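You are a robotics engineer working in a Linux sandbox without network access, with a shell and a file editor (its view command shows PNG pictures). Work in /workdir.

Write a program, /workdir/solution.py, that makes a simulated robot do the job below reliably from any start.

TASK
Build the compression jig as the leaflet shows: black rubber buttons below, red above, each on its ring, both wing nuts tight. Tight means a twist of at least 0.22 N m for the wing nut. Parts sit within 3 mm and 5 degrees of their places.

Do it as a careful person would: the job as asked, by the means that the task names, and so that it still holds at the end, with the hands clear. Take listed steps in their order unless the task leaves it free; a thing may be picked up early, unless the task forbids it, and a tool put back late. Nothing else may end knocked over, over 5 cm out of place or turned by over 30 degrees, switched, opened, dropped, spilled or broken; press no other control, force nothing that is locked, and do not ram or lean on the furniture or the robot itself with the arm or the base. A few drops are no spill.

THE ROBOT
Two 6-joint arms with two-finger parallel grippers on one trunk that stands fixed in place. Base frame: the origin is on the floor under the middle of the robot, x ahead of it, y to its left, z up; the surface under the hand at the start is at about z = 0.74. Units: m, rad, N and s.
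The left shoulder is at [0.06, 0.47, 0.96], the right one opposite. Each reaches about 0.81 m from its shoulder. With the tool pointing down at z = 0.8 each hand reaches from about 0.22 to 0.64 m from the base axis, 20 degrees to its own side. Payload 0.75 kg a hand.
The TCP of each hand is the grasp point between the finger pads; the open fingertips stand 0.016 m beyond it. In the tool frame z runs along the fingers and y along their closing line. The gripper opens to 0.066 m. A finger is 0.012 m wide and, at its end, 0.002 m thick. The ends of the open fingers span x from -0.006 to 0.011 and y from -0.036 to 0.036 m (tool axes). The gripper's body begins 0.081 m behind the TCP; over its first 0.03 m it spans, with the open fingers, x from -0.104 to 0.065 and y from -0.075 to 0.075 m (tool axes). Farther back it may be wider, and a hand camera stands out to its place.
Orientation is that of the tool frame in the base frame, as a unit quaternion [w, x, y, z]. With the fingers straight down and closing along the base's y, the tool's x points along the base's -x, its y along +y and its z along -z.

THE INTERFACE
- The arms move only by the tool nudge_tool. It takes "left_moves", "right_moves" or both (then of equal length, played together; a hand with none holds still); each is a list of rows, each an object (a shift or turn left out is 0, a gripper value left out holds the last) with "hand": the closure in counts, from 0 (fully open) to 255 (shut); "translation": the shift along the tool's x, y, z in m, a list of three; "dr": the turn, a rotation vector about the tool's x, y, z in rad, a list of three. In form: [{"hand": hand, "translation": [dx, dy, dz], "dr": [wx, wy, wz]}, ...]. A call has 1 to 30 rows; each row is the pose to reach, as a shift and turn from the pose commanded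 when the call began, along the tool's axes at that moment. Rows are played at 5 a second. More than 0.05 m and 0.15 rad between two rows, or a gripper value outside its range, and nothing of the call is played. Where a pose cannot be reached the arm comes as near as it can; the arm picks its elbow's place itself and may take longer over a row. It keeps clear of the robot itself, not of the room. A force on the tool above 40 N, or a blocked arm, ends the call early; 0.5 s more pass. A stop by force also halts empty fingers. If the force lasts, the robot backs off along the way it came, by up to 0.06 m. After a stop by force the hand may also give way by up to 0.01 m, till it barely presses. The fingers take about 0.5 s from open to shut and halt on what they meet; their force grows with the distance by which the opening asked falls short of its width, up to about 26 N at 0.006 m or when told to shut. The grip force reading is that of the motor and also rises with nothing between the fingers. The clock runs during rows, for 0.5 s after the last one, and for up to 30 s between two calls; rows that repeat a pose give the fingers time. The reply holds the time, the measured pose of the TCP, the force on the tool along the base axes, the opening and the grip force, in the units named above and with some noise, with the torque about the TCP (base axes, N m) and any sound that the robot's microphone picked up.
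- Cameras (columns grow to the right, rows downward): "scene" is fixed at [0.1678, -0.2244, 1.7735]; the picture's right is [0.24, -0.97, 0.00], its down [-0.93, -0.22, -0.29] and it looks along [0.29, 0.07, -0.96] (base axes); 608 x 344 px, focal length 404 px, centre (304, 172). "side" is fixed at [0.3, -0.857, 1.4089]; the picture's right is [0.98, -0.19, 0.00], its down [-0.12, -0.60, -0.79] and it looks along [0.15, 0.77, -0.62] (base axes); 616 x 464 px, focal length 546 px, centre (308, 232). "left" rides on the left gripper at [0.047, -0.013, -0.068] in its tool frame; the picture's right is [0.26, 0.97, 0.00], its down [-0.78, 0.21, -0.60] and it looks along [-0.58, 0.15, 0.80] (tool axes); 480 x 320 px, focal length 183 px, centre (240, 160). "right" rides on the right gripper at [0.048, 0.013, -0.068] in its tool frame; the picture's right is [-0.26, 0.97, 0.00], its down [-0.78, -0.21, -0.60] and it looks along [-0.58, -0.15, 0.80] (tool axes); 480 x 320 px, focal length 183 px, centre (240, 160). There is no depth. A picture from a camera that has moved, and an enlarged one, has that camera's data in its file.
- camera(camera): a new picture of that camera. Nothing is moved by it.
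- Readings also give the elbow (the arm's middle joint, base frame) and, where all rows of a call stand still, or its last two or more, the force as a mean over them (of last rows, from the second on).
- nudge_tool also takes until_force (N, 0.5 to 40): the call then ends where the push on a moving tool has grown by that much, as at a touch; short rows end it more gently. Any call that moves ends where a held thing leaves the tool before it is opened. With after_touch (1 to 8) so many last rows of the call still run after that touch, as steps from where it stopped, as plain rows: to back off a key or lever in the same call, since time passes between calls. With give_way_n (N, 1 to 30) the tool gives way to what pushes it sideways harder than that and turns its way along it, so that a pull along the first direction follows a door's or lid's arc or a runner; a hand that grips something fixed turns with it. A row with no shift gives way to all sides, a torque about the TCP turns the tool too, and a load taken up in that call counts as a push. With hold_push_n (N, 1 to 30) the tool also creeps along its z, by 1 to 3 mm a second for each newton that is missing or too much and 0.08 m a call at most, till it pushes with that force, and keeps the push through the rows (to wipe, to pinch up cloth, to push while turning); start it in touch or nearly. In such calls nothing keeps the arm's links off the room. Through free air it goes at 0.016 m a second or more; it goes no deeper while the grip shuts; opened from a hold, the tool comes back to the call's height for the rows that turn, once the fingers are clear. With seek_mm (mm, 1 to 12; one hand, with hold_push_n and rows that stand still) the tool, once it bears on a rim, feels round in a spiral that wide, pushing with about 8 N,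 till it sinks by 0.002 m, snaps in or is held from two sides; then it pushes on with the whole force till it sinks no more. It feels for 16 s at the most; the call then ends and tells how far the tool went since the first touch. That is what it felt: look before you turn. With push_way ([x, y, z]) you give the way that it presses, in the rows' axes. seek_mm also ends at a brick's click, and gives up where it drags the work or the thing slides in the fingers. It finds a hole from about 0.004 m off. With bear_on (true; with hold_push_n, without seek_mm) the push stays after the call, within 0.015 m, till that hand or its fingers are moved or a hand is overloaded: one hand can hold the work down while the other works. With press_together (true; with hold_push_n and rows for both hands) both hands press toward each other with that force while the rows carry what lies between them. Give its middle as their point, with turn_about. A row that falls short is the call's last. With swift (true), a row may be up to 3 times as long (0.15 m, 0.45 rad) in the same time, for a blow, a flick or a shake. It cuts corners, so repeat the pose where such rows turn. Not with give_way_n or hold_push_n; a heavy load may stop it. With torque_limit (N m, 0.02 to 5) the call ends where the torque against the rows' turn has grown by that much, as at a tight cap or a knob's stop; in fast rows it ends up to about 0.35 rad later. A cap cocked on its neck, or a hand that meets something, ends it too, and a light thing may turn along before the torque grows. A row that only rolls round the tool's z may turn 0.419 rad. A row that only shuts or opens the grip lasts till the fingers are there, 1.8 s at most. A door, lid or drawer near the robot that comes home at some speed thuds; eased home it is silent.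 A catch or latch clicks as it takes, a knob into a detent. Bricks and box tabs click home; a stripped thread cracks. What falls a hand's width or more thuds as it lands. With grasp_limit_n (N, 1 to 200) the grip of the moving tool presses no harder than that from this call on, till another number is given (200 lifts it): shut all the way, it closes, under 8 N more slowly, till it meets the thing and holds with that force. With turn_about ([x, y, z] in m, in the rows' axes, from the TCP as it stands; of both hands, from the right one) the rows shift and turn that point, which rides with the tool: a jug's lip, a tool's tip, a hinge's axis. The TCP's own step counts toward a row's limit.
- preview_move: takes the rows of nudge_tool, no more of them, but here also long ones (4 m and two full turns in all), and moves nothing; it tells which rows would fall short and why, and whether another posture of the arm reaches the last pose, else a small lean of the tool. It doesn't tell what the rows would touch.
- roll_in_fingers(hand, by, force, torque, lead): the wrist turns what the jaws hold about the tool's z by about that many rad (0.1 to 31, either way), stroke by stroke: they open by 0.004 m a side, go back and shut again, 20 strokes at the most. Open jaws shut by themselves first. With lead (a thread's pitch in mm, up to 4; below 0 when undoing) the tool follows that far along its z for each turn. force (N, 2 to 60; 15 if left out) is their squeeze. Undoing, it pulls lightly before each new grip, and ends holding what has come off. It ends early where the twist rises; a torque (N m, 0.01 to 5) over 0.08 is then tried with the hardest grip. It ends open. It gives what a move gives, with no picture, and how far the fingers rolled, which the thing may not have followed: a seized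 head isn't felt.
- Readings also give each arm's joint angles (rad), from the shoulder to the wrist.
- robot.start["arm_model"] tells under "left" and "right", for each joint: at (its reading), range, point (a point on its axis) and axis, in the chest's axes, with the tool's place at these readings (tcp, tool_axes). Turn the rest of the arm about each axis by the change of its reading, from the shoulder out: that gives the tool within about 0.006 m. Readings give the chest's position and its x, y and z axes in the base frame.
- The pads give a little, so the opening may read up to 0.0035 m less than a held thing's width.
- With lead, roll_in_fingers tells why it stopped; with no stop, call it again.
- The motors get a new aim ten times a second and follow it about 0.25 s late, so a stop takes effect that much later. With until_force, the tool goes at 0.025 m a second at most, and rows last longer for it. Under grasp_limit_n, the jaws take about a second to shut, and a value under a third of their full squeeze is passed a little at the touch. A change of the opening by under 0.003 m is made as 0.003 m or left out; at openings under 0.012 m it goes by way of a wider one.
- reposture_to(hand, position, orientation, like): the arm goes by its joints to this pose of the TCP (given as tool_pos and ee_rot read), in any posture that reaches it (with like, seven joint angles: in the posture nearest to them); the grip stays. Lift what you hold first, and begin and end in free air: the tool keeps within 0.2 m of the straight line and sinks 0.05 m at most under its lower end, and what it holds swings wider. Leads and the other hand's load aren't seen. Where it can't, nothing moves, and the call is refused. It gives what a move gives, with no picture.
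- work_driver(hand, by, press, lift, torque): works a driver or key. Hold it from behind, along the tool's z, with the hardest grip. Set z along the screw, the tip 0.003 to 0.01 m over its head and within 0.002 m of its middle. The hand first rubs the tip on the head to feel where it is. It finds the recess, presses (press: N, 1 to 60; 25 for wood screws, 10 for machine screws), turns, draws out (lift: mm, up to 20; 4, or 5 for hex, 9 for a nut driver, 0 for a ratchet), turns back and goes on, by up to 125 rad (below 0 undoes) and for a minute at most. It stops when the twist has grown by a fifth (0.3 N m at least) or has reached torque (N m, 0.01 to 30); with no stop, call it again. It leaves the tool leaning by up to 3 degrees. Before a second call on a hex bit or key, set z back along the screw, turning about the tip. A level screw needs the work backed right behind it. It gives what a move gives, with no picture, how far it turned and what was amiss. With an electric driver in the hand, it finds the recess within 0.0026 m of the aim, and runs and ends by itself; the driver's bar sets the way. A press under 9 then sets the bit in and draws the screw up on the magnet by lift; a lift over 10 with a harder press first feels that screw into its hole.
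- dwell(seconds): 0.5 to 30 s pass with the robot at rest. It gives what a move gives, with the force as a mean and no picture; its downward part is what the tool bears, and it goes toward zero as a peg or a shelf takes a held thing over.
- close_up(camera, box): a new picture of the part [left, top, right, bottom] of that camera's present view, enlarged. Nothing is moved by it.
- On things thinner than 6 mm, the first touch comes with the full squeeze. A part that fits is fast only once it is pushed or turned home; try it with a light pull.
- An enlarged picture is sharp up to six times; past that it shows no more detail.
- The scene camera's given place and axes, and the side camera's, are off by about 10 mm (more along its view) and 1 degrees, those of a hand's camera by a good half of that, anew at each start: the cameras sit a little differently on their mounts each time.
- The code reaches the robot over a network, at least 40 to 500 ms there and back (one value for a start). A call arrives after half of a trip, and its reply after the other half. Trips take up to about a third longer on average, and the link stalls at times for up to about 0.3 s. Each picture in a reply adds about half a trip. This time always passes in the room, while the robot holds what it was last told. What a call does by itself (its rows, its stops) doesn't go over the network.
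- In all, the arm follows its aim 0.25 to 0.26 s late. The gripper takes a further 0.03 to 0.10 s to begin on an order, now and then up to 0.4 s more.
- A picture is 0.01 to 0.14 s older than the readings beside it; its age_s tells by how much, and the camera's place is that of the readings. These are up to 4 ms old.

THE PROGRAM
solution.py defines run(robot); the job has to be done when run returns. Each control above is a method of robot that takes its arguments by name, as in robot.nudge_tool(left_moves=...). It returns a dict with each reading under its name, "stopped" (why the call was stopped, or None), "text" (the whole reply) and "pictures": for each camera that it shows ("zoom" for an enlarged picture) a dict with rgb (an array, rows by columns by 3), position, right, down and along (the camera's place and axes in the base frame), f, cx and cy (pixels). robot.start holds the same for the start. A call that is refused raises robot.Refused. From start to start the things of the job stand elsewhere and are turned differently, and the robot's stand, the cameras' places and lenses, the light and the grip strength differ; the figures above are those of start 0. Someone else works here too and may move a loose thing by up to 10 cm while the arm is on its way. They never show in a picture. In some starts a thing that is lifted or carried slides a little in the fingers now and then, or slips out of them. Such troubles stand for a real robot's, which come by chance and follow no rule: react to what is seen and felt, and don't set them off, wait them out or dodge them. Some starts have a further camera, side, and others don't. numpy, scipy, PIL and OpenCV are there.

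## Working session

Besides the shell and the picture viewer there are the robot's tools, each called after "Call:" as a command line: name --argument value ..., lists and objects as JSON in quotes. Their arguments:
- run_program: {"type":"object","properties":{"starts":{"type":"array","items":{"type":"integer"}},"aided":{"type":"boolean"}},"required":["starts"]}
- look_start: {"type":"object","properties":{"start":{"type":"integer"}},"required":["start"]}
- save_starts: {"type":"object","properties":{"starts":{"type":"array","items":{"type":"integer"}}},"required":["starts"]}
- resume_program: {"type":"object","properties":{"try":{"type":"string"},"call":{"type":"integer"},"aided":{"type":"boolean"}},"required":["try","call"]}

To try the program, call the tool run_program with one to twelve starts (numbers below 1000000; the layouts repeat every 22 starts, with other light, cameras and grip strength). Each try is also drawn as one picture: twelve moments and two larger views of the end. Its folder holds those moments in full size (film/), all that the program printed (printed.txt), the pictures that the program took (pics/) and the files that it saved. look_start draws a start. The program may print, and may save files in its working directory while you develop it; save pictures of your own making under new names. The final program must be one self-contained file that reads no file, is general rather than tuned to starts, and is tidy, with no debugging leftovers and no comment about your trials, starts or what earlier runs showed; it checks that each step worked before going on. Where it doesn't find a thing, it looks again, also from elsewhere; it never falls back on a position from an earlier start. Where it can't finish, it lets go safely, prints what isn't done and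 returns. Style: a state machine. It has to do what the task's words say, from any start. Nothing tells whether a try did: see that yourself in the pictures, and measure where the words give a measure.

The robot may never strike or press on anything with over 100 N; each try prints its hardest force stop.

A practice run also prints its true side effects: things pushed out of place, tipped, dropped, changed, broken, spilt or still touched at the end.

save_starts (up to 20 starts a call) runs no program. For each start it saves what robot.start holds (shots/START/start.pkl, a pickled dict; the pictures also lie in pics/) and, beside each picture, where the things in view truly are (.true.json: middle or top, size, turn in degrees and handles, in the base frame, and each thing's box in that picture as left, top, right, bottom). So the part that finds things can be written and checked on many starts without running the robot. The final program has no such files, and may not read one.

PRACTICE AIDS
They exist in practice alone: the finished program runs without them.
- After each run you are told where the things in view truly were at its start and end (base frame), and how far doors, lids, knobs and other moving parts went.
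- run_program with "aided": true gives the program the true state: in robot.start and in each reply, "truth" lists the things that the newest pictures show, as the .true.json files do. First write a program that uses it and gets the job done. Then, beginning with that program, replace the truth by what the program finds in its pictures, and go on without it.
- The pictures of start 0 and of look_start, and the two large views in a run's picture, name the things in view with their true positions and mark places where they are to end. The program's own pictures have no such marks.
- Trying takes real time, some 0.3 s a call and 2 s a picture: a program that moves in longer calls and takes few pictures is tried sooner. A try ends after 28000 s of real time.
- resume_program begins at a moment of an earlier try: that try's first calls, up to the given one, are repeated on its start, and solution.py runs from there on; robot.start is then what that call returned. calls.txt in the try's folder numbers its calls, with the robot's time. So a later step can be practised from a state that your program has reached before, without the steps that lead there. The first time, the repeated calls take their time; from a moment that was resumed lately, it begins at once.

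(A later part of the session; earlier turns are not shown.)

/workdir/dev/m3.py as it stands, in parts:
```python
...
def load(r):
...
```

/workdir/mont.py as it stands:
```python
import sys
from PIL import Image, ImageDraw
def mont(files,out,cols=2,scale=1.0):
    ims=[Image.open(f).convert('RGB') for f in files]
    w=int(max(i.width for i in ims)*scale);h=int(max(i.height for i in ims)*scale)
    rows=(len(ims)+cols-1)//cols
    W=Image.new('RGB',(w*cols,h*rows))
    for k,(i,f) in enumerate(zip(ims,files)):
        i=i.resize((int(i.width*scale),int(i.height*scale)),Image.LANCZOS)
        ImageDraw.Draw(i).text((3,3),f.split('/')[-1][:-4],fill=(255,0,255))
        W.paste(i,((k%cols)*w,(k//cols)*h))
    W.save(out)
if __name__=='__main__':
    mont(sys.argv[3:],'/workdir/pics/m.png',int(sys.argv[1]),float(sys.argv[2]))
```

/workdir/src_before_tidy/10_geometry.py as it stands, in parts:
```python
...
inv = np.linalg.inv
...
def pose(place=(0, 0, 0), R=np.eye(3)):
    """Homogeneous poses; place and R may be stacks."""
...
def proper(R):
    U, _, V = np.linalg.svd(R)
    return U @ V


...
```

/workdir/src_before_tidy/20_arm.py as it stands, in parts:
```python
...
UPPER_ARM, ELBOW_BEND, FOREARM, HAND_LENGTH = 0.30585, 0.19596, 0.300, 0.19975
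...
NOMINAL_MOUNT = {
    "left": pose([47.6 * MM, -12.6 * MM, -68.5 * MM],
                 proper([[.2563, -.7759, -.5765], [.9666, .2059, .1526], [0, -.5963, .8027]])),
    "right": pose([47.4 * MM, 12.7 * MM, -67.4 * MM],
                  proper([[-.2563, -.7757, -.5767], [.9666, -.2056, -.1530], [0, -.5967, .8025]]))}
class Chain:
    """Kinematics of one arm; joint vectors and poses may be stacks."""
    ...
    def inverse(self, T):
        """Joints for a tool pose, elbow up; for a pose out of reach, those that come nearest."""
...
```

View /workdir/pics/m.png

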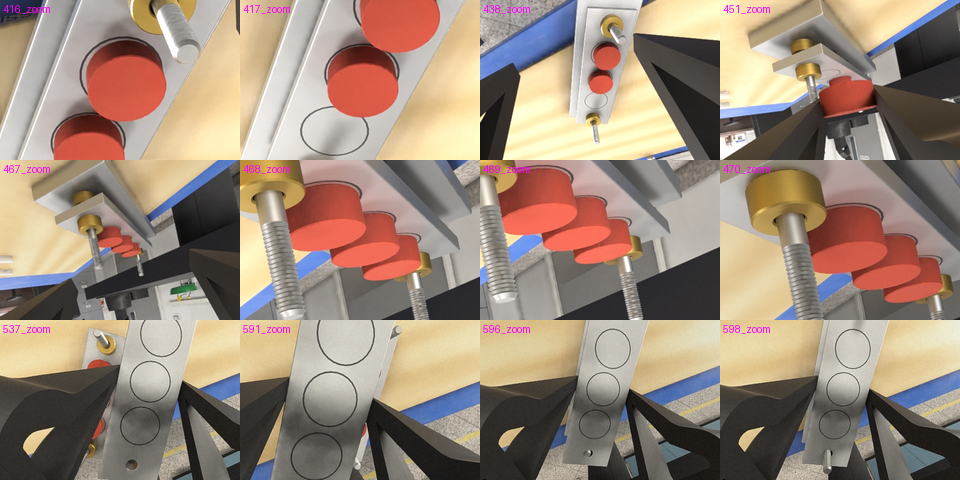

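```bash
cd /workdir && P=runs/032_start125/pics; ls $P | grep png | awk -F_ '$1>598 && $1<625' | tr '\n' ' '; python mont.py 3 0.7 $P/516_zoom.png $P/517_zoom.png $P/518_zoom.png $P/519_zoom.png $P/537_zoom.png $P/561_zoom.png; sed -n 594,625p runs/032_start125/calls.txt | awk '{printf "%s:%s ",$1,substr($4,1,1)}'
```

```text
602_zoom.png 603_zoom.png 608_zoom.png 615_zoom.png 617_zoom.png 618_zoom.png 621_zoom.png 594:n 595:n 596:c 597:n 598:n 599:n 600:c 601:n 602:c 603:n 604:n 605:n 606:n 607:c 608:c 609:n 610:c 611:n 612:n 613:n 614:n 615:n 616:n 617:c 618:n 619:n 620:c 621:n 622:n 623:n 624:n 625:n 
```

View /workdir/pics/m.png

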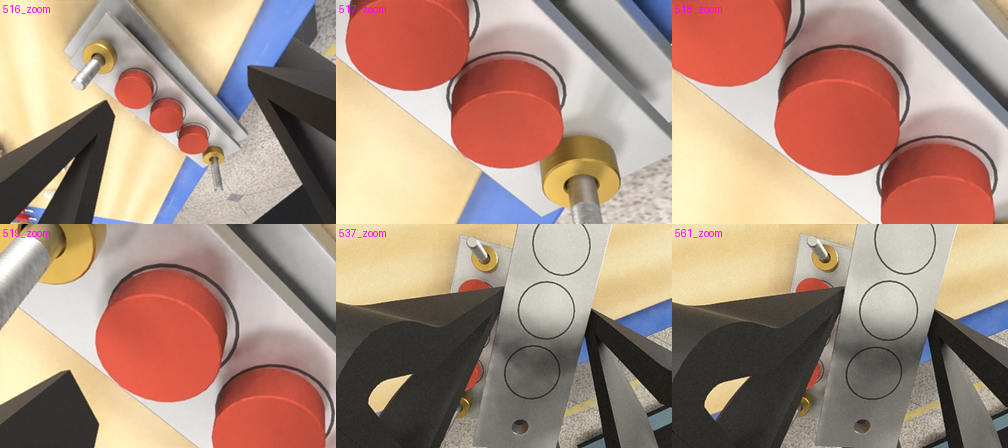

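```bash
cd /workdir && P=runs/032_start125/pics; ls $P | grep png | awk -F_ '$1>561 && $1<595' | tr '\n' ' '; python - <<'EOF'
import json,glob,numpy as np,cv2
P='runs/032_start125/pics/'
for f in sorted(glob.glob(P+'5[5-8]*.json')):
    j=json.load(open(f)); p=np.array(j['position'])
    if p[2]<1.2: continue
    R=np.array([j['right'],j['down'],j['along']]); c=R@(np.array([.382,-.064,.79])-p); u=c[:2]/c[2]*j['f']+[j['cx'],j['cy']]
    im=cv2.imread(f[:-4]+'png'); h,w=im.shape[:2]
    if 60<u[0]<w-60 and 40<u[1]<h-40 and j['f']>600:
        x,y=u.astype(int); crop=im[max(y-110,0):y+110,max(x-130,0):x+130]; cv2.imwrite('/tmp/c%s.png'%f.split('/')[-1][:3],cv2.resize(crop,None,fx=2,fy=2,interpolation=cv2.INTER_CUBIC)); print(f,u)
EOF
python mont.py 3 0.7 $(ls /tmp/c5*.png | tail -1) $P/602_zoom.png $P/603_zoom.png $P/608_zoom.png $P/617_zoom.png $P/621_zoom.png
```

```text
581_scene.png 582_zoom.png 583_zoom.png 584_zoom.png 585_zoom.png 586_zoom.png 587_zoom.png 590_zoom.png 591_zoom.png 594_zoom.png runs/032_start125/pics/553_zoom.json [300.98521381 190.09337424]
runs/032_start125/pics/556_zoom.json [540.822631   171.95721175]
runs/032_start125/pics/583_zoom.json [300.98521381 190.09337424]
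runs/032_start125/pics/586_zoom.json [540.822631   171.95721175]
```

View /workdir/pics/m.png

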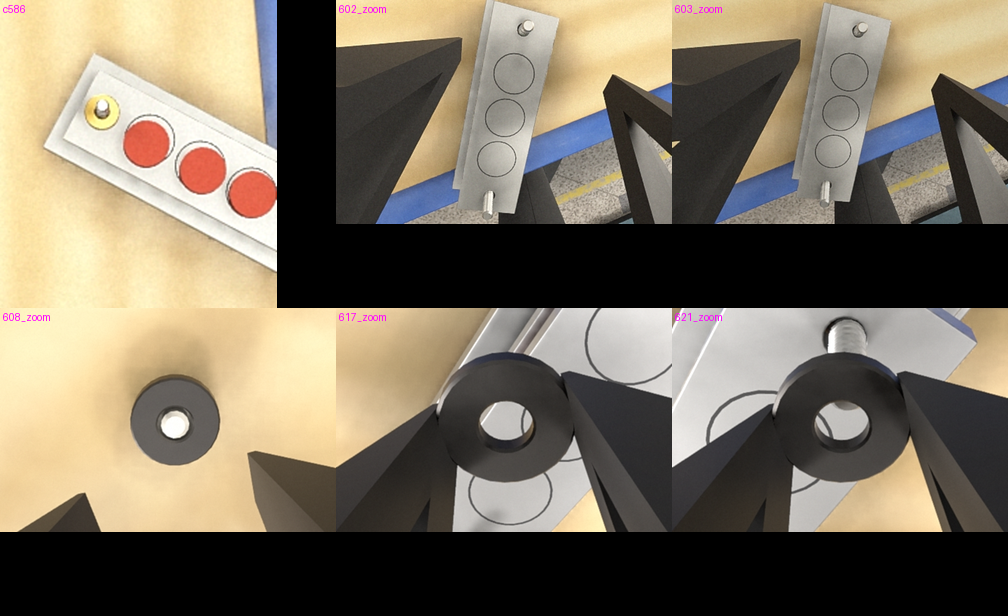

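```bash
cd /workdir && P=runs/032_start125/pics; cat $P/586_zoom.json | tr -d ' \n' | cut -c1-400; echo; python - <<'EOF'
import json,glob,numpy as np,cv2,os
P='runs/032_start125/pics/'
for f in glob.glob('/tmp/c[0-9]*.png'): os.remove(f)
for n in (553,583):
    f=P+'%d_zoom.json'%n; j=json.load(open(f)); p=np.array(j['position'])
    R=np.array([j['right'],j['down'],j['along']]); c=R@(np.array([.382,-.064,.79])-p); u=c[:2]/c[2]*j['f']+[j['cx'],j['cy']]
    im=cv2.imread(f[:-4]+'png'); x,y=u.astype(int); crop=im[max(y-130,0):y+130,max(x-160,0):x+160]; cv2.imwrite('/tmp/c%d.png'%n,cv2.resize(crop,None,fx=1.6,fy=1.6,interpolation=cv2.INTER_CUBIC))
EOF
python mont.py 2 1 /tmp/c553.png /tmp/c583.png; sed -n 533,552p runs/032_start125/calls.txt | awk '{printf "%s:%s:%s ",$1,$2,substr($4,1,1)}'; head -3 runs/032_start125/printed.txt
```

```text
{"position":[0.4509,0.0056,1.7492],"right":[-0.9958,0.0919,0.0],"down":[0.0915,0.9913,-0.0942],"along":[-0.0087,-0.0938,-0.9956],"f":1064.3,"cx":472.0,"cy":155.3,"age_s":0.076}

533:821.3:c 534:821.4:c 535:821.5:c 536:821.6:c 537:821.7:c 538:821.8:c 539:839.1:n 540:842.2:n 541:842.3:c 542:842.4:c 543:844.4:n 544:845.8:n 545:845.9:c 546:848.5:n 547:848.5:c 548:850.8:n 549:850.9:c 550:852.1:n 551:854.2:n 552:856.2:n setback in fetch: the spacer is not there
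setback in seat: the left arm was stopped: stopped in row 4 (left hand): the force on the tool passed its limit at 44 N (the readings are from after the stop); the commanded pose is now the measured one
setback in recover: the left arm was stopped: stopped in row 6 (left hand): the force on the tool passed its limit at 40 N (the readings are from after the stop); the commanded pose is now the measured one
```

View /workdir/pics/m.png

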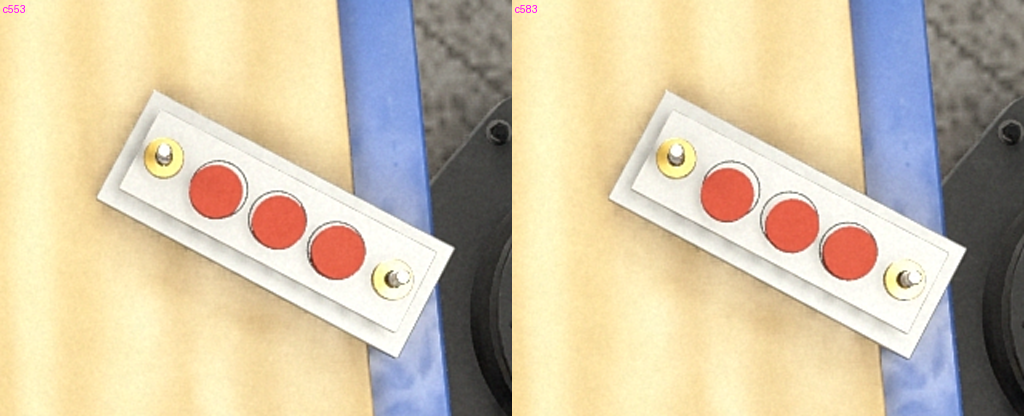

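```bash
cd /workdir && ls runs/032_start125/film; sed -n 553,600p runs/032_start125/calls.txt | awk '{printf "%s:%s:%s ",$1,$2,substr($4,1,1)}'; echo; cat runs/032_start125/pics/536_zoom.json | tr -d ' \n'; echo;  cat runs/032_start125/pics/594_zoom.json | tr -d ' \n'; sed -n '/^class Route/,/^class Site/p' src/60_plan.py
```

```text
00_0s.png
01_53s.png
02_108s.png
03_178s.png
04_288s.png
05_440s.png
06_710s.png
07_821s.png
08_1011s.png
09_1234s.png
10_1518s.png
11_1802s.png
553:856.3:c 554:856.4:c 555:863.7:n 556:864.9:n 557:869.8:n 558:869.9:c 559:872.2:n 560:873.5:n 561:875.2:n 562:876.5:n 563:877.3:n 564:879.5:n 565:879.5:c 566:884.3:n 567:884.4:c 568:884.7:c 569:887.2:n 570:888.8:n 571:888.9:c 572:890.5:n 573:892.9:n 574:896.2:n 575:899.4:n 576:899.5:c 577:901.6:n 578:902.8:n 579:904.8:n 580:906.6:n 581:906.7:c 582:906.9:c 583:911.1:n 584:911.1:c 585:913.4:n 586:915.0:n 587:916.4:n 588:917.1:n 589:919.3:n 590:919.4:c 591:923.9:n 592:923.9:c 593:924.2:c 594:927.2:n 595:928.8:n 596:928.8:c 597:930.7:n 598:933.1:n 599:936.5:n 600:936.5:c 
{"position":[0.3966,-0.1178,0.9419],"right":[-0.3375,-0.9372,0.0879],"down":[-0.9282,0.3468,0.135],"along":[-0.1571,-0.036,-0.987],"f":183.0,"cx":240.0,"cy":160.0,"age_s":0.045}
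{"position":[0.401,-0.0532,0.9276],"right":[-0.3323,-0.9385,0.0941],"down":[-0.9123,0.3451,0.2205],"along":[-0.2394,-0.0126,-0.9709],"f":183.0,"cx":240.0,"cy":160.0,"age_s":0.042}class Route:
    """How to get one kind of part to a goal: at once, or by way of rests on the board where it is gripped anew.

    With no goal, any rest will do.
    """

    def __init__(self, arms, bench, kind, goal, chance, keep_out=(), ignore=()):
        self.arms, self.bench, self.kind, self.goal, self.chance = arms, bench, kind, goal, chance
        self.grips, relief = GRIPS[kind], bench.relief(without=ignore if len(ignore) == 1 else ())
        self.poses = self.rest_poses(Relief(bench.furniture() + [bench.base] + bench.loose + list(keep_out)))
        self.rests = Holds(arms, kind, self.poses, relief, righting=True)
        self.to_go = np.full(TABLE_SIZE, np.inf)
        self.value = 2.0 * (lean_of(self.poses) > 1)
        if goal is None:
            self.to_go = self.by_rest()
            return
        goals = goal[None] @ pose(R=headings(15, 180) if kind == "nut" else np.eye(3)[None])
        lift = HOVER if kind in BUTTONS else BASE_TOP + (STUD_TOP + 25) * MM - goal[2, 3]
        self.ends = Holds(arms, kind, goals, relief, lift, seating=True)
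        self.to_go = self.ends.table()
        for _ in range(3):
            self.value = np.full(len(self.poses), np.inf)
            np.minimum.at(self.value, self.rests.which, self.rests.cost + self.to_go[self.rests.key])
            self.to_go = np.minimum(self.to_go, self.by_rest())

    def rest_poses(self, relief):
        """Poses of rest on free spots all over the board."""
        room = cv2.distanceTransform((abs(relief.fine - BOARD_TOP) < MM).astype(np.uint8), cv2.DIST_L2, 5) * MM
        free = np.argwhere(room[::4, ::4] > min(SHAPES[self.kind].radius + 14 * MM, 70 * MM)) * 4
        spots = list(free[self.chance.integers(len(free), size=1)]) if len(free) else []
        apart = np.full(len(free), np.inf)
        while 0 < len(spots) < 30:
            apart = np.minimum(apart, norm(free - spots[-1], axis=1))
            spots.append(free[apart.argmax()])
        turns = {"nut": [*headings(30), *headings(30) @ LYING], "plate": headings(30, 180)}
        poses = np.array([laid(self.kind, R, spot * MM + Relief.CORNER, BOARD_TOP)
                          for spot in spots for R in turns.get(self.kind, [np.eye(3)])]).reshape(-1, 4, 4)
        if self.kind == "plate":
            rim = BOARD_RIM.outline(UP, 40 * MM)[:, [1, 0, 2]] * [0.09, 0.03, 0] / [*BOARD_HALF[::-1], 1]
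            poses = poses[(abs(relief.under(carry(poses, rim), coarse=True) - BOARD_TOP) < MM).all(1)]
        return poses

    def by_rest(self):
        """The cost to go for a part in the hand that is first put down."""
        table = self.rests.table(REGRASP_COST + self.value[self.rests.which])
        for number, grip in enumerate(self.grips):
            table[:, number] = np.min([np.roll(table[:, number], k, -1) + tipping_cost(k * LEAN_STEP, grip)
                                       for k in range(-10, 11)], axis=0)
        return table

    def turning_cost(self, holds):
        """Prefers holds that leave each hand turned much as it is."""
        now = np.array([arm.tool for arm in self.arms])[holds.arm]
        return 0.04 * norm(now[:, :3, :3] - holds.tools[:, :3, :3], axis=(1, 2))

    def pick(self, thing, failed=(), ready=None):
        """The cost, arm, grip and tool pose of the best way to pick a thing up.

        Ways that failed are avoided, and those near the pose of an arm that stands ready are preferred.
        """
        relief, last_resorts = self.bench.relief(without=[thing]), [] if self.kind == "plate" else scoops(thing)
        holds = Holds(self.arms, self.kind, thing.pose[None], relief, more_grips=last_resorts)
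        failed = [tool for tool in failed if norm(thing.place - tool[:3, 3]) < 0.04]
        may_fall = self.kind == "nut" and relief.under(thing.corners).min() < BOARD_TOP - MM
        cost = holds.cost + self.turning_cost(holds)
        regular = holds.grip < len(self.grips)
        cost[regular] += self.to_go[tuple(key[regular] for key in holds.key)] + 4 * len(failed) + 12 * may_fall
        cost[~regular] += SCOOP_COST + REGRASP_COST + self.value.min(initial=50)
        if ready:
            near = norm(holds.tools[:, :3, :3] - ready.tool[:3, :3], axis=(1, 2)) < 0.5
            cost -= 0.7 * near * (holds.arm == self.arms.index(ready))
        for tool in failed:
            cost += 1.5 * (norm(holds.tools - tool, axis=(1, 2)) < 0.5)
        if not np.isfinite(cost).any():
            return np.inf, None, None, None
        best = cost.argmin()
        return cost[best], self.arms[holds.arm[best]], (self.grips + last_resorts)[holds.grip[best]], holds.tools[best]

    def put(self, arm, grip, held, seating):
        """The tool pose in which to let go of a held part, and its pose of rest, or None if that is the goal."""
        if grip not in self.grips:
            return self.put_as_held(arm, grip, held)
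        choices = []
        for holds in [self.rests] + ([self.ends] if seating and self.goal is not None else []):
            off = wrap(holds.angle - grip.angle(held), grip.period)
            if holds is self.rests:
                cost = (holds.cost + REGRASP_COST + self.value[holds.which].clip(None, 50)
                        + np.minimum(tipping_cost(off, grip), 20 + abs(off) / DEG))
            else:
                cost = holds.cost + np.where(abs(off) < 9 * DEG, (off / (4 * DEG)) ** 2, np.inf)
            cost[(holds.arm != self.arms.index(arm)) | (holds.grip != self.grips.index(grip))] = np.inf
            if np.isfinite(cost).any():
                best = (cost + self.turning_cost(holds)).argmin()
                rest = self.poses[holds.which[best]] if holds is self.rests else None
                choices.append((cost[best], len(choices), holds.tools[best], rest))
        return min(choices)[2:] if choices else self.put_as_held(arm, grip, held)

    def put_as_held(self, arm, grip, held):
        """The tool pose and the part's pose for putting it on a free spot, tilted just as it is."""
        parts = np.array([laid(self.kind, R, spot, BOARD_TOP) for spot in np.unique(self.poses[:, :2, 3], axis=0)
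                          for R in headings(15) @ (arm.tool @ held)[:3, :3]]).reshape(-1, 4, 4)
        cost, tools = grip.rate(arm, parts @ inv(held), self.bench.relief(), HOVER)
        if self.kind == "plate" or not np.isfinite(cost).any():
            raise Setback(f"there is nowhere to put the {self.kind} as it is held")
        best = (cost + 20 * abs(norm(parts[:, :2, 3] - arm.chain.shoulder[:2], axis=1) - 0.47)).argmin()
        return tools[best], parts[best]


# ---------------------------------------------------------------- planning where to slide the base

def state_of(base):
    return np.array([base[0, 3], base[1, 3], yaw_of(base)])


def base_at(states):
    return pose(np.concatenate([states[..., :2], np.full_like(states[..., :1], BASE_TOP)], -1), spin(2, states[..., 2]))


def direction(angle):
    return np.stack([np.cos(angle), np.sin(angle)], -1)


def dragged(states, ends, shifts, trail):
    """States (x, y, yaw) of the base after one stud (end 1 or -1) is drawn straight; it follows like a trailer."""
    ahead = states[..., 2] + PI * (ends < 0)
    hitch = states[..., :2] + STUD_X * MM * direction(ahead) + shifts
    off = wrap(ahead - np.arctan2(shifts[..., 1], shifts[..., 0]))
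    turn = 2 * np.arctan(np.tan(off / 2) * np.exp(-norm(shifts, axis=-1) / trail)) - off
    return np.concatenate([hitch - STUD_X * MM * direction(ahead + turn), (states[..., 2] + turn)[..., None]], -1)


class Site:
```

```bash
cd /workdir && sed -n '260,333p' src/50_survey.py; sed -n '/    def rate/,/^GRIPS/p' src/60_plan.py; python - <<'EOF'
import sys,json,numpy as np
sys.path.insert(0,'/workdir')
import importlib.util
exec(open('/workdir/src/10_geometry.py').read()+open('/workdir/src/20_arm.py').read())
for n in (536,560,590,594,598):
    j=json.load(open('/workdir/runs/032_start125/pics/%d_zoom.json'%n))
    cam=pose(j['position'],proper(np.array([j['right'],j['down'],j['along']]).T)); T=cam@inv(NOMINAL_MOUNT['left'])
    q=Chain('left').inverse(T); print(n,(T[:3,3]*1e3).round(),q.round(2),'bend',round(q[2]-ELBOW_BEND,2))
EOF
```

```text
    def survey(self, load, more_views=()):
        """Finds the base and all the parts that are still loose, except the load of a hand."""
        views = self.photograph() + list(more_views)
        overview, self.slab = Overview(views, self.board.pose), self.board
        first = not self.fixtures
        self.find_base(overview)
        if first:
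            self.fixtures.append(overview.leaflet())
        self.loose = []
        for kind in ("plate", "red", "spacer", "washer", "black", "nut"):
            known = self.jig() + self.loose
            if kind in ("plate", "nut"):
                known += [self.base] + [thing for thing in self.fixtures[1:] if kind == "nut"]
            else:
                known = [thing for thing in known if thing.kind != "plate"]
            ground = self.relief(without=self.loose)
            if first and kind in STANDS:
                ground.fine += np.ptp(SHAPES[STANDS[kind]].corners[:, 2])
            count = self.missing(kind) - bool(load and load.kind == kind)
            found = overview.find(kind, count, known, ground, self.decoys, self.clutter.get(kind))
            if first:
                self.clutter[kind] = overview.clutter(kind, known + found)
            if first and kind in STANDS:
                top = BOARD_TOP + np.ptp(SHAPES[STANDS[kind]].corners[:, 2])
                self.fixtures += [Thing(STANDS[kind], pose([*t.place[:2], top], spin(2, yaw_of(t.pose))))
                                  for t in found]
            self.loose += found

    def find_base(self, overview):
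        """Looks for the base where it was, and then all over the board."""
        if self.base:
            stack = [(thing.shape, thing.pose) for thing in self.jig()]
            fit = Fit([(view, self.base.shape, stack) for view in overview.views[1:]], self.base.pose,
                      FLAT_SPREAD, reaches=(4, 3, 2))
            if fit.trust > 0.55:
                self.base.pose = on_board(fit.pose)
                return
        found = overview.find("base", 1, [], Relief([Thing("board", self.board.pose @ pose(R=np.diag([1.3, 1.2, 1])))]))
        if not found:
            raise Setback("the base is not to be seen")
        base = on_board(found[0].pose)
        if self.base and base[:3, 0] @ self.base.pose[:3, 0] < 0:
            base = base @ pose(R=spin(2, PI))
        self.base = Thing("base", base)

    def see_rim(self, view, place, others):
        """Near an edge, shifts the board's slab to where a hand sees it; returns the edge as a thing that hides."""
        board, self.slab = self.board.pose, self.board
        local = carry(inv(board), place)
        gaps = abs(abs(local[:2]) - BOARD_HALF)
        if gaps.min() > 30 * MM:
            return []
        outward = np.eye(3)[gaps.argmin()] * np.sign(local)
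        rim = board @ pose(np.where(outward, outward * np.r_[BOARD_HALF, 0], local * [1, 1, 0]),
                           spin(2, np.arctan2(outward[1], outward[0])))
        edges = RIM_LINES[int(carry(inv(rim), view.eye)[0] > 0)]
        fit = max((Fit([(view, edges, others)], rim @ pose([shift * MM, 0, 0]), RIM_SPREAD, rim)
                   for shift in (0, -3, 3, -6, 6)), key=lambda fit: fit.trust)
        if fit.trust < 0.4:
            return []
        self.slab = Thing("board", fit.pose @ inv(rim) @ board)
        return [(SHAPES["rim"], fit.pose)]

    def register(self, base):
        """Shifts all that the fixed camera has told, so that the base is where the hands see it."""
        shift = base @ inv(self.base.pose)
        self.camera = shift @ self.camera
        for thing in [self.board, self.base] + self.fixtures + self.loose:
            thing.pose = shift @ thing.pose


def on_board(base):
    """The pose of the base, set exactly level on the board."""
    return pose([base[0, 3], base[1, 3], BASE_TOP], spin(2, yaw_of(base)))
    def rate(self, arm, tools, relief, lift):
        """The cost of each tool pose, infinite if it is out of reach or blocked, and the poses raised clear."""
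        cost, tools = np.full(len(tools), np.inf), tools.copy()
        q, high = arm.chain.inverse(tools), arm.chain.inverse(shifted(tools, UP * lift))
        good = arm.reaches(q, 0.08) & arm.reaches(high, 0.04) & (abs(q[:, 5] - high[:, 5]) < 1)
        q, fingers = q[good], carry(tools[good], self.fingers)
        rise = np.maximum(self.gap - relief.clearance(fingers), 0)
        crowded = np.clip(self.gap - rise - relief.clearance(fingers, coarse=True), 0, 5 * MM)
        room = rise + relief.clearance(carry(tools[good], body_points(arm.side)), coarse=True)
        bend = np.minimum(q[:, 2], high[good, 2]) - ELBOW_BEND
        cost[good] = np.where(
            (rise <= self.give) & (room > 4 * MM),
            self.cost + (lean_of(tools[good]) / (30 * DEG)) ** 2 + rise / min(self.give, 3 * MM) * (self.sink != 0)
            + crowded / (8 * MM)
            + np.maximum(1.5 - room / (12 * MM), 0) + 2.5 * np.maximum(0.55 - bend, 0)
            + 0.3 * q[:, 3] ** 2 + 0.04 * q[:, 5] ** 2 + 2 * np.maximum(abs(q[:, 5]) - 2.5, 0)
            + 15 * np.maximum(q[:, 1] - JOINT_HIGH[1] + 0.12, 0), np.inf)
        tools[good, 2, 3] += rise
        return cost, tools


BUTTON_GRIP = Grip(29, 14, sink=5.3, give=4.3, tip=50)
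GRIPS = {
536 [ 385. -121.  858.] [ 1.16  1.1   0.5  -0.33  1.14 -2.49] bend 0.3
560 [ 383. -122.  862.] [ 1.16  1.1   0.48 -0.33  1.16 -2.49] bend 0.29
590 [409.  -8. 888.] [ 1.01  0.67  1.19 -0.25  0.93 -2.62] bend 1.0
594 [382. -55. 845.] [ 1.09  0.81  1.08 -0.27  0.89 -2.5 ] bend 0.88
598 [382. -57. 813.] [ 1.09  0.87  1.09 -0.29  0.83 -2.47] bend 0.9
```

```bash
cd /workdir && sed -n '/^class Fit/,$p' src/30_view.py; sed -n 1,12p src/50_survey.py; cat dev/mock.py | head -30; ls runs/032_start125/pics | grep png | head -14 | tr '\n' ' '
```

```text
class Fit:
    """The pose at which a shape's edges lie best on the edges in some views.

    sights holds (view, shape, other things); spread says how far (m, rad) the pose may stray from anchor.
    """

    def __init__(self, sights, start, spread, anchor=None, reaches=(8, 5, 3, 2)):
        anchor = start if anchor is None else anchor
        self.task = sights, spread, anchor
        prior = np.diag(1 / np.asarray(spread, float) ** 2)
        self.pose, self.support, self.count, self.information = start, 0.0, 0, np.zeros((6, 6))
        for reach in reaches:
            matches = [m for m in (self.match(*sight, reach) for sight in sights) if m]
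            if not matches:
                return
            found = np.concatenate([m[4] for m in matches])
            for _ in range(3):
                miss, J = map(np.concatenate, zip(*[self.misses(*m[:4]) for m in matches]))
                weights = found / (1 + (miss / (0.22 * reach)) ** 2) * min(1, 40 * len(matches) / len(miss)) / 0.16
                self.information = J.T @ (J * weights[:, None])
                pull = J.T @ (weights * miss) + prior @ difference(self.pose, anchor)
                self.pose = twisted(self.pose, -np.linalg.solve(self.information + prior, pull))
            self.count = len(miss)
            tolerance = max(1.2, 0.25 * MM / sights[0][0].pixel_size(self.pose[:3, 3]))
            self.support = float(np.mean(found * np.clip(1.5 - 0.75 * abs(miss) / tolerance, 0, 1)))

    @property
    def trust(self):
        """The share of the shape's edges that were found, marked down where few of them are in view."""
        return self.support * self.count / (self.count + 6)

    @property
    def evidence(self):
        """For weighing poses against each other: one that hides its edges gains nothing by it."""
        return self.count * (self.support - 0.4)

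    def shaken(self):
        """This fit, or a better one close by: a fit may lock on the wrong one of two close edges."""
        sights, spread, anchor = self.task
        size, best = sights[0][1].radius, self
        jolts = np.diag(np.minimum([1.5 * MM] * 3 + [3 * MM / size] * 3, spread))[[0, 1, 3, 4, 5]]
        for _ in range(2):
            if 0.3 < best.trust < 0.8:
                starts = [twisted(best.pose, jolt) for jolt in np.vstack([np.zeros(6), jolts, -jolts])]
                best = max([best] + [Fit(sights, T, spread, anchor, (6, 4, 3, 2)) for T in starts],
                           key=lambda fit: fit.evidence)
        return best

    def match(self, view, shape, others, reach):
        points, pixels, normals, dark = view.outline(shape, self.pose, others)
        if len(points) < 8:
            return None
        offsets, found = view.nearest_edges(pixels, normals, dark, reach)
        return view, points, pixels + normals * offsets[:, None], normals, found

    def misses(self, view, points, targets, normals):
        arms = points @ self.pose[:3, :3].T
        local = (arms + self.pose[:3, 3] - view.eye) @ view.camera[:3, :3]
        flat = local[:, :2] / local[:, 2:]
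        slope = np.c_[normals, -(normals * flat).sum(1)] * view.f / local[:, 2:] @ view.camera[:3, :3].T
        return ((flat * view.f + view.centre - targets) * normals).sum(1), np.c_[slope, np.cross(arms, slope)]


# ---------------------------------------------------------------- finding things

LYING, PROPPED = spin(0, PI / 2), spin(0, 124 * DEG)
FLAT_SPREAD = [6 * MM, 6 * MM, 2 * MM, DEG, DEG, 0.3]
LOOSE_SPREAD = [6 * MM, 6 * MM, 2.5 * MM, 0.25, 0.25, 0.3]
RIM_SPREAD = [4 * MM, 4 * MM, 0.1 * MM, 1e-3, 1e-3, 0.01]

# The least and the most of log(red / green) and log(green / blue) on the parts.
GREY_HUES = (-0.2, -0.25), (0.2, 0.22)
HUES = {"spacer": ((-0.05, 0.37), (0.35, 1.5)), "red": ((0.45, -0.1), (2, 0.5))}
"""Runs the state machine from a snapshot on an ideal robot with blind, trusting vision: finds Python errors and planning dead ends."""
exec(open('/workdir/dev/lib.py').read())
import time,traceback
class Mock:
    class Refused(Exception): pass
    def __init__(s,b): s.b=b; s.t=0; s.q={a.side:a.read.copy() for a in b.arms}; s.cmd={a.side:a.chain.forward(a.read) for a in b.arms}; s.w={'left':.066,'right':.066}; s.turned=0; s.calls=0
    def reply(s,stopped=None):
        r=dict(stopped=stopped,time=s.t,text=''); s.calls+=1
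        for a in s.b.arms:
            h=a.side; q=s.q[h]; T=a.chain.forward(q); x,y,z,w=Rotation.from_matrix(T[:3,:3]).as_quat()
            r.update({h+'_tool_pos':T[:3,3],h+'_ee_rot':[w,x,y,z],h+'_joint angles':np.insert(q,2,0),h+'_grip_width':s.w[h],h+'_wrist_torque':[0,0,getattr(s,'tz',0.)],h+'_wrist_force':[0,0,0]})
        return r
    def nudge_tool(s,left_moves=None,right_moves=None,**k):
        h='left' if left_moves else 'right'; rows=left_moves or right_moves; c=Chain(h); assert len(rows)<=30; prev=np.eye(4); lim=3 if k.get('swift') else 1
        for r in rows:
            S=pose(r['translation'],rot_exp(r['dr'])); d=difference(S,prev); assert norm(d[:3])<=.05*lim and norm(d[3:])<=.15*lim,d; prev=S
        s.cmd[h]=s.cmd[h]@S; s.q[h]=c.inverse(s.cmd[h]); s.t+=.2*len(rows)+.8
        w=.066*(1-rows[-1]['hand']/255); s.w[h]=w if w>.001 else s.width
        s.tz=0.
        if hasattr(s,'seat') and w<.001 and abs(rot_log(S[:3,:3])[2])>.01:
            s.seat.pose[2,3]-=abs(rot_log(S[:3,:3])[2])*.0002; s.tz=.15+.6*(s.seat.corners[:,2].min()<.0452)
        return s.reply()
    def reposture_to(s,hand,position,orientation,like):
        w,x,y,z=orientation; s.cmd[hand]=pose(position,Rotation.from_quat([x,y,z,w]).as_matrix()); s.q[hand]=Chain(hand).inverse(s.cmd[hand]); return s.reply()
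    def close_up(s,camera,box): return dict(pictures=dict(zoom=PIC))
    def camera(s,camera): return dict(pictures={camera:PIC})
    def dwell(s,seconds): return s.reply()
PIC=dict(rgb=np.zeros((320,480,3),np.uint8),f=183.,cx=240,cy=160)
def _fit(s,sights,start,*a,**k): s.pose,s.support,s.count,s.information=start,1.,99,np.eye(6)*1e7
Fit.__init__=_fit; View.search=lambda *a,**k:[]; Slack.learn=lambda *a:None; Slack.lag=lambda *a:np.zeros(6)
000_left.png 000_right.png 000_scene.png 000_side.png 001_left.png 002_right.png 009_scene.png 010_zoom.png 011_zoom.png 012_zoom.png 013_zoom.png 014_zoom.png 015_zoom.png 020_zoom.png 
```

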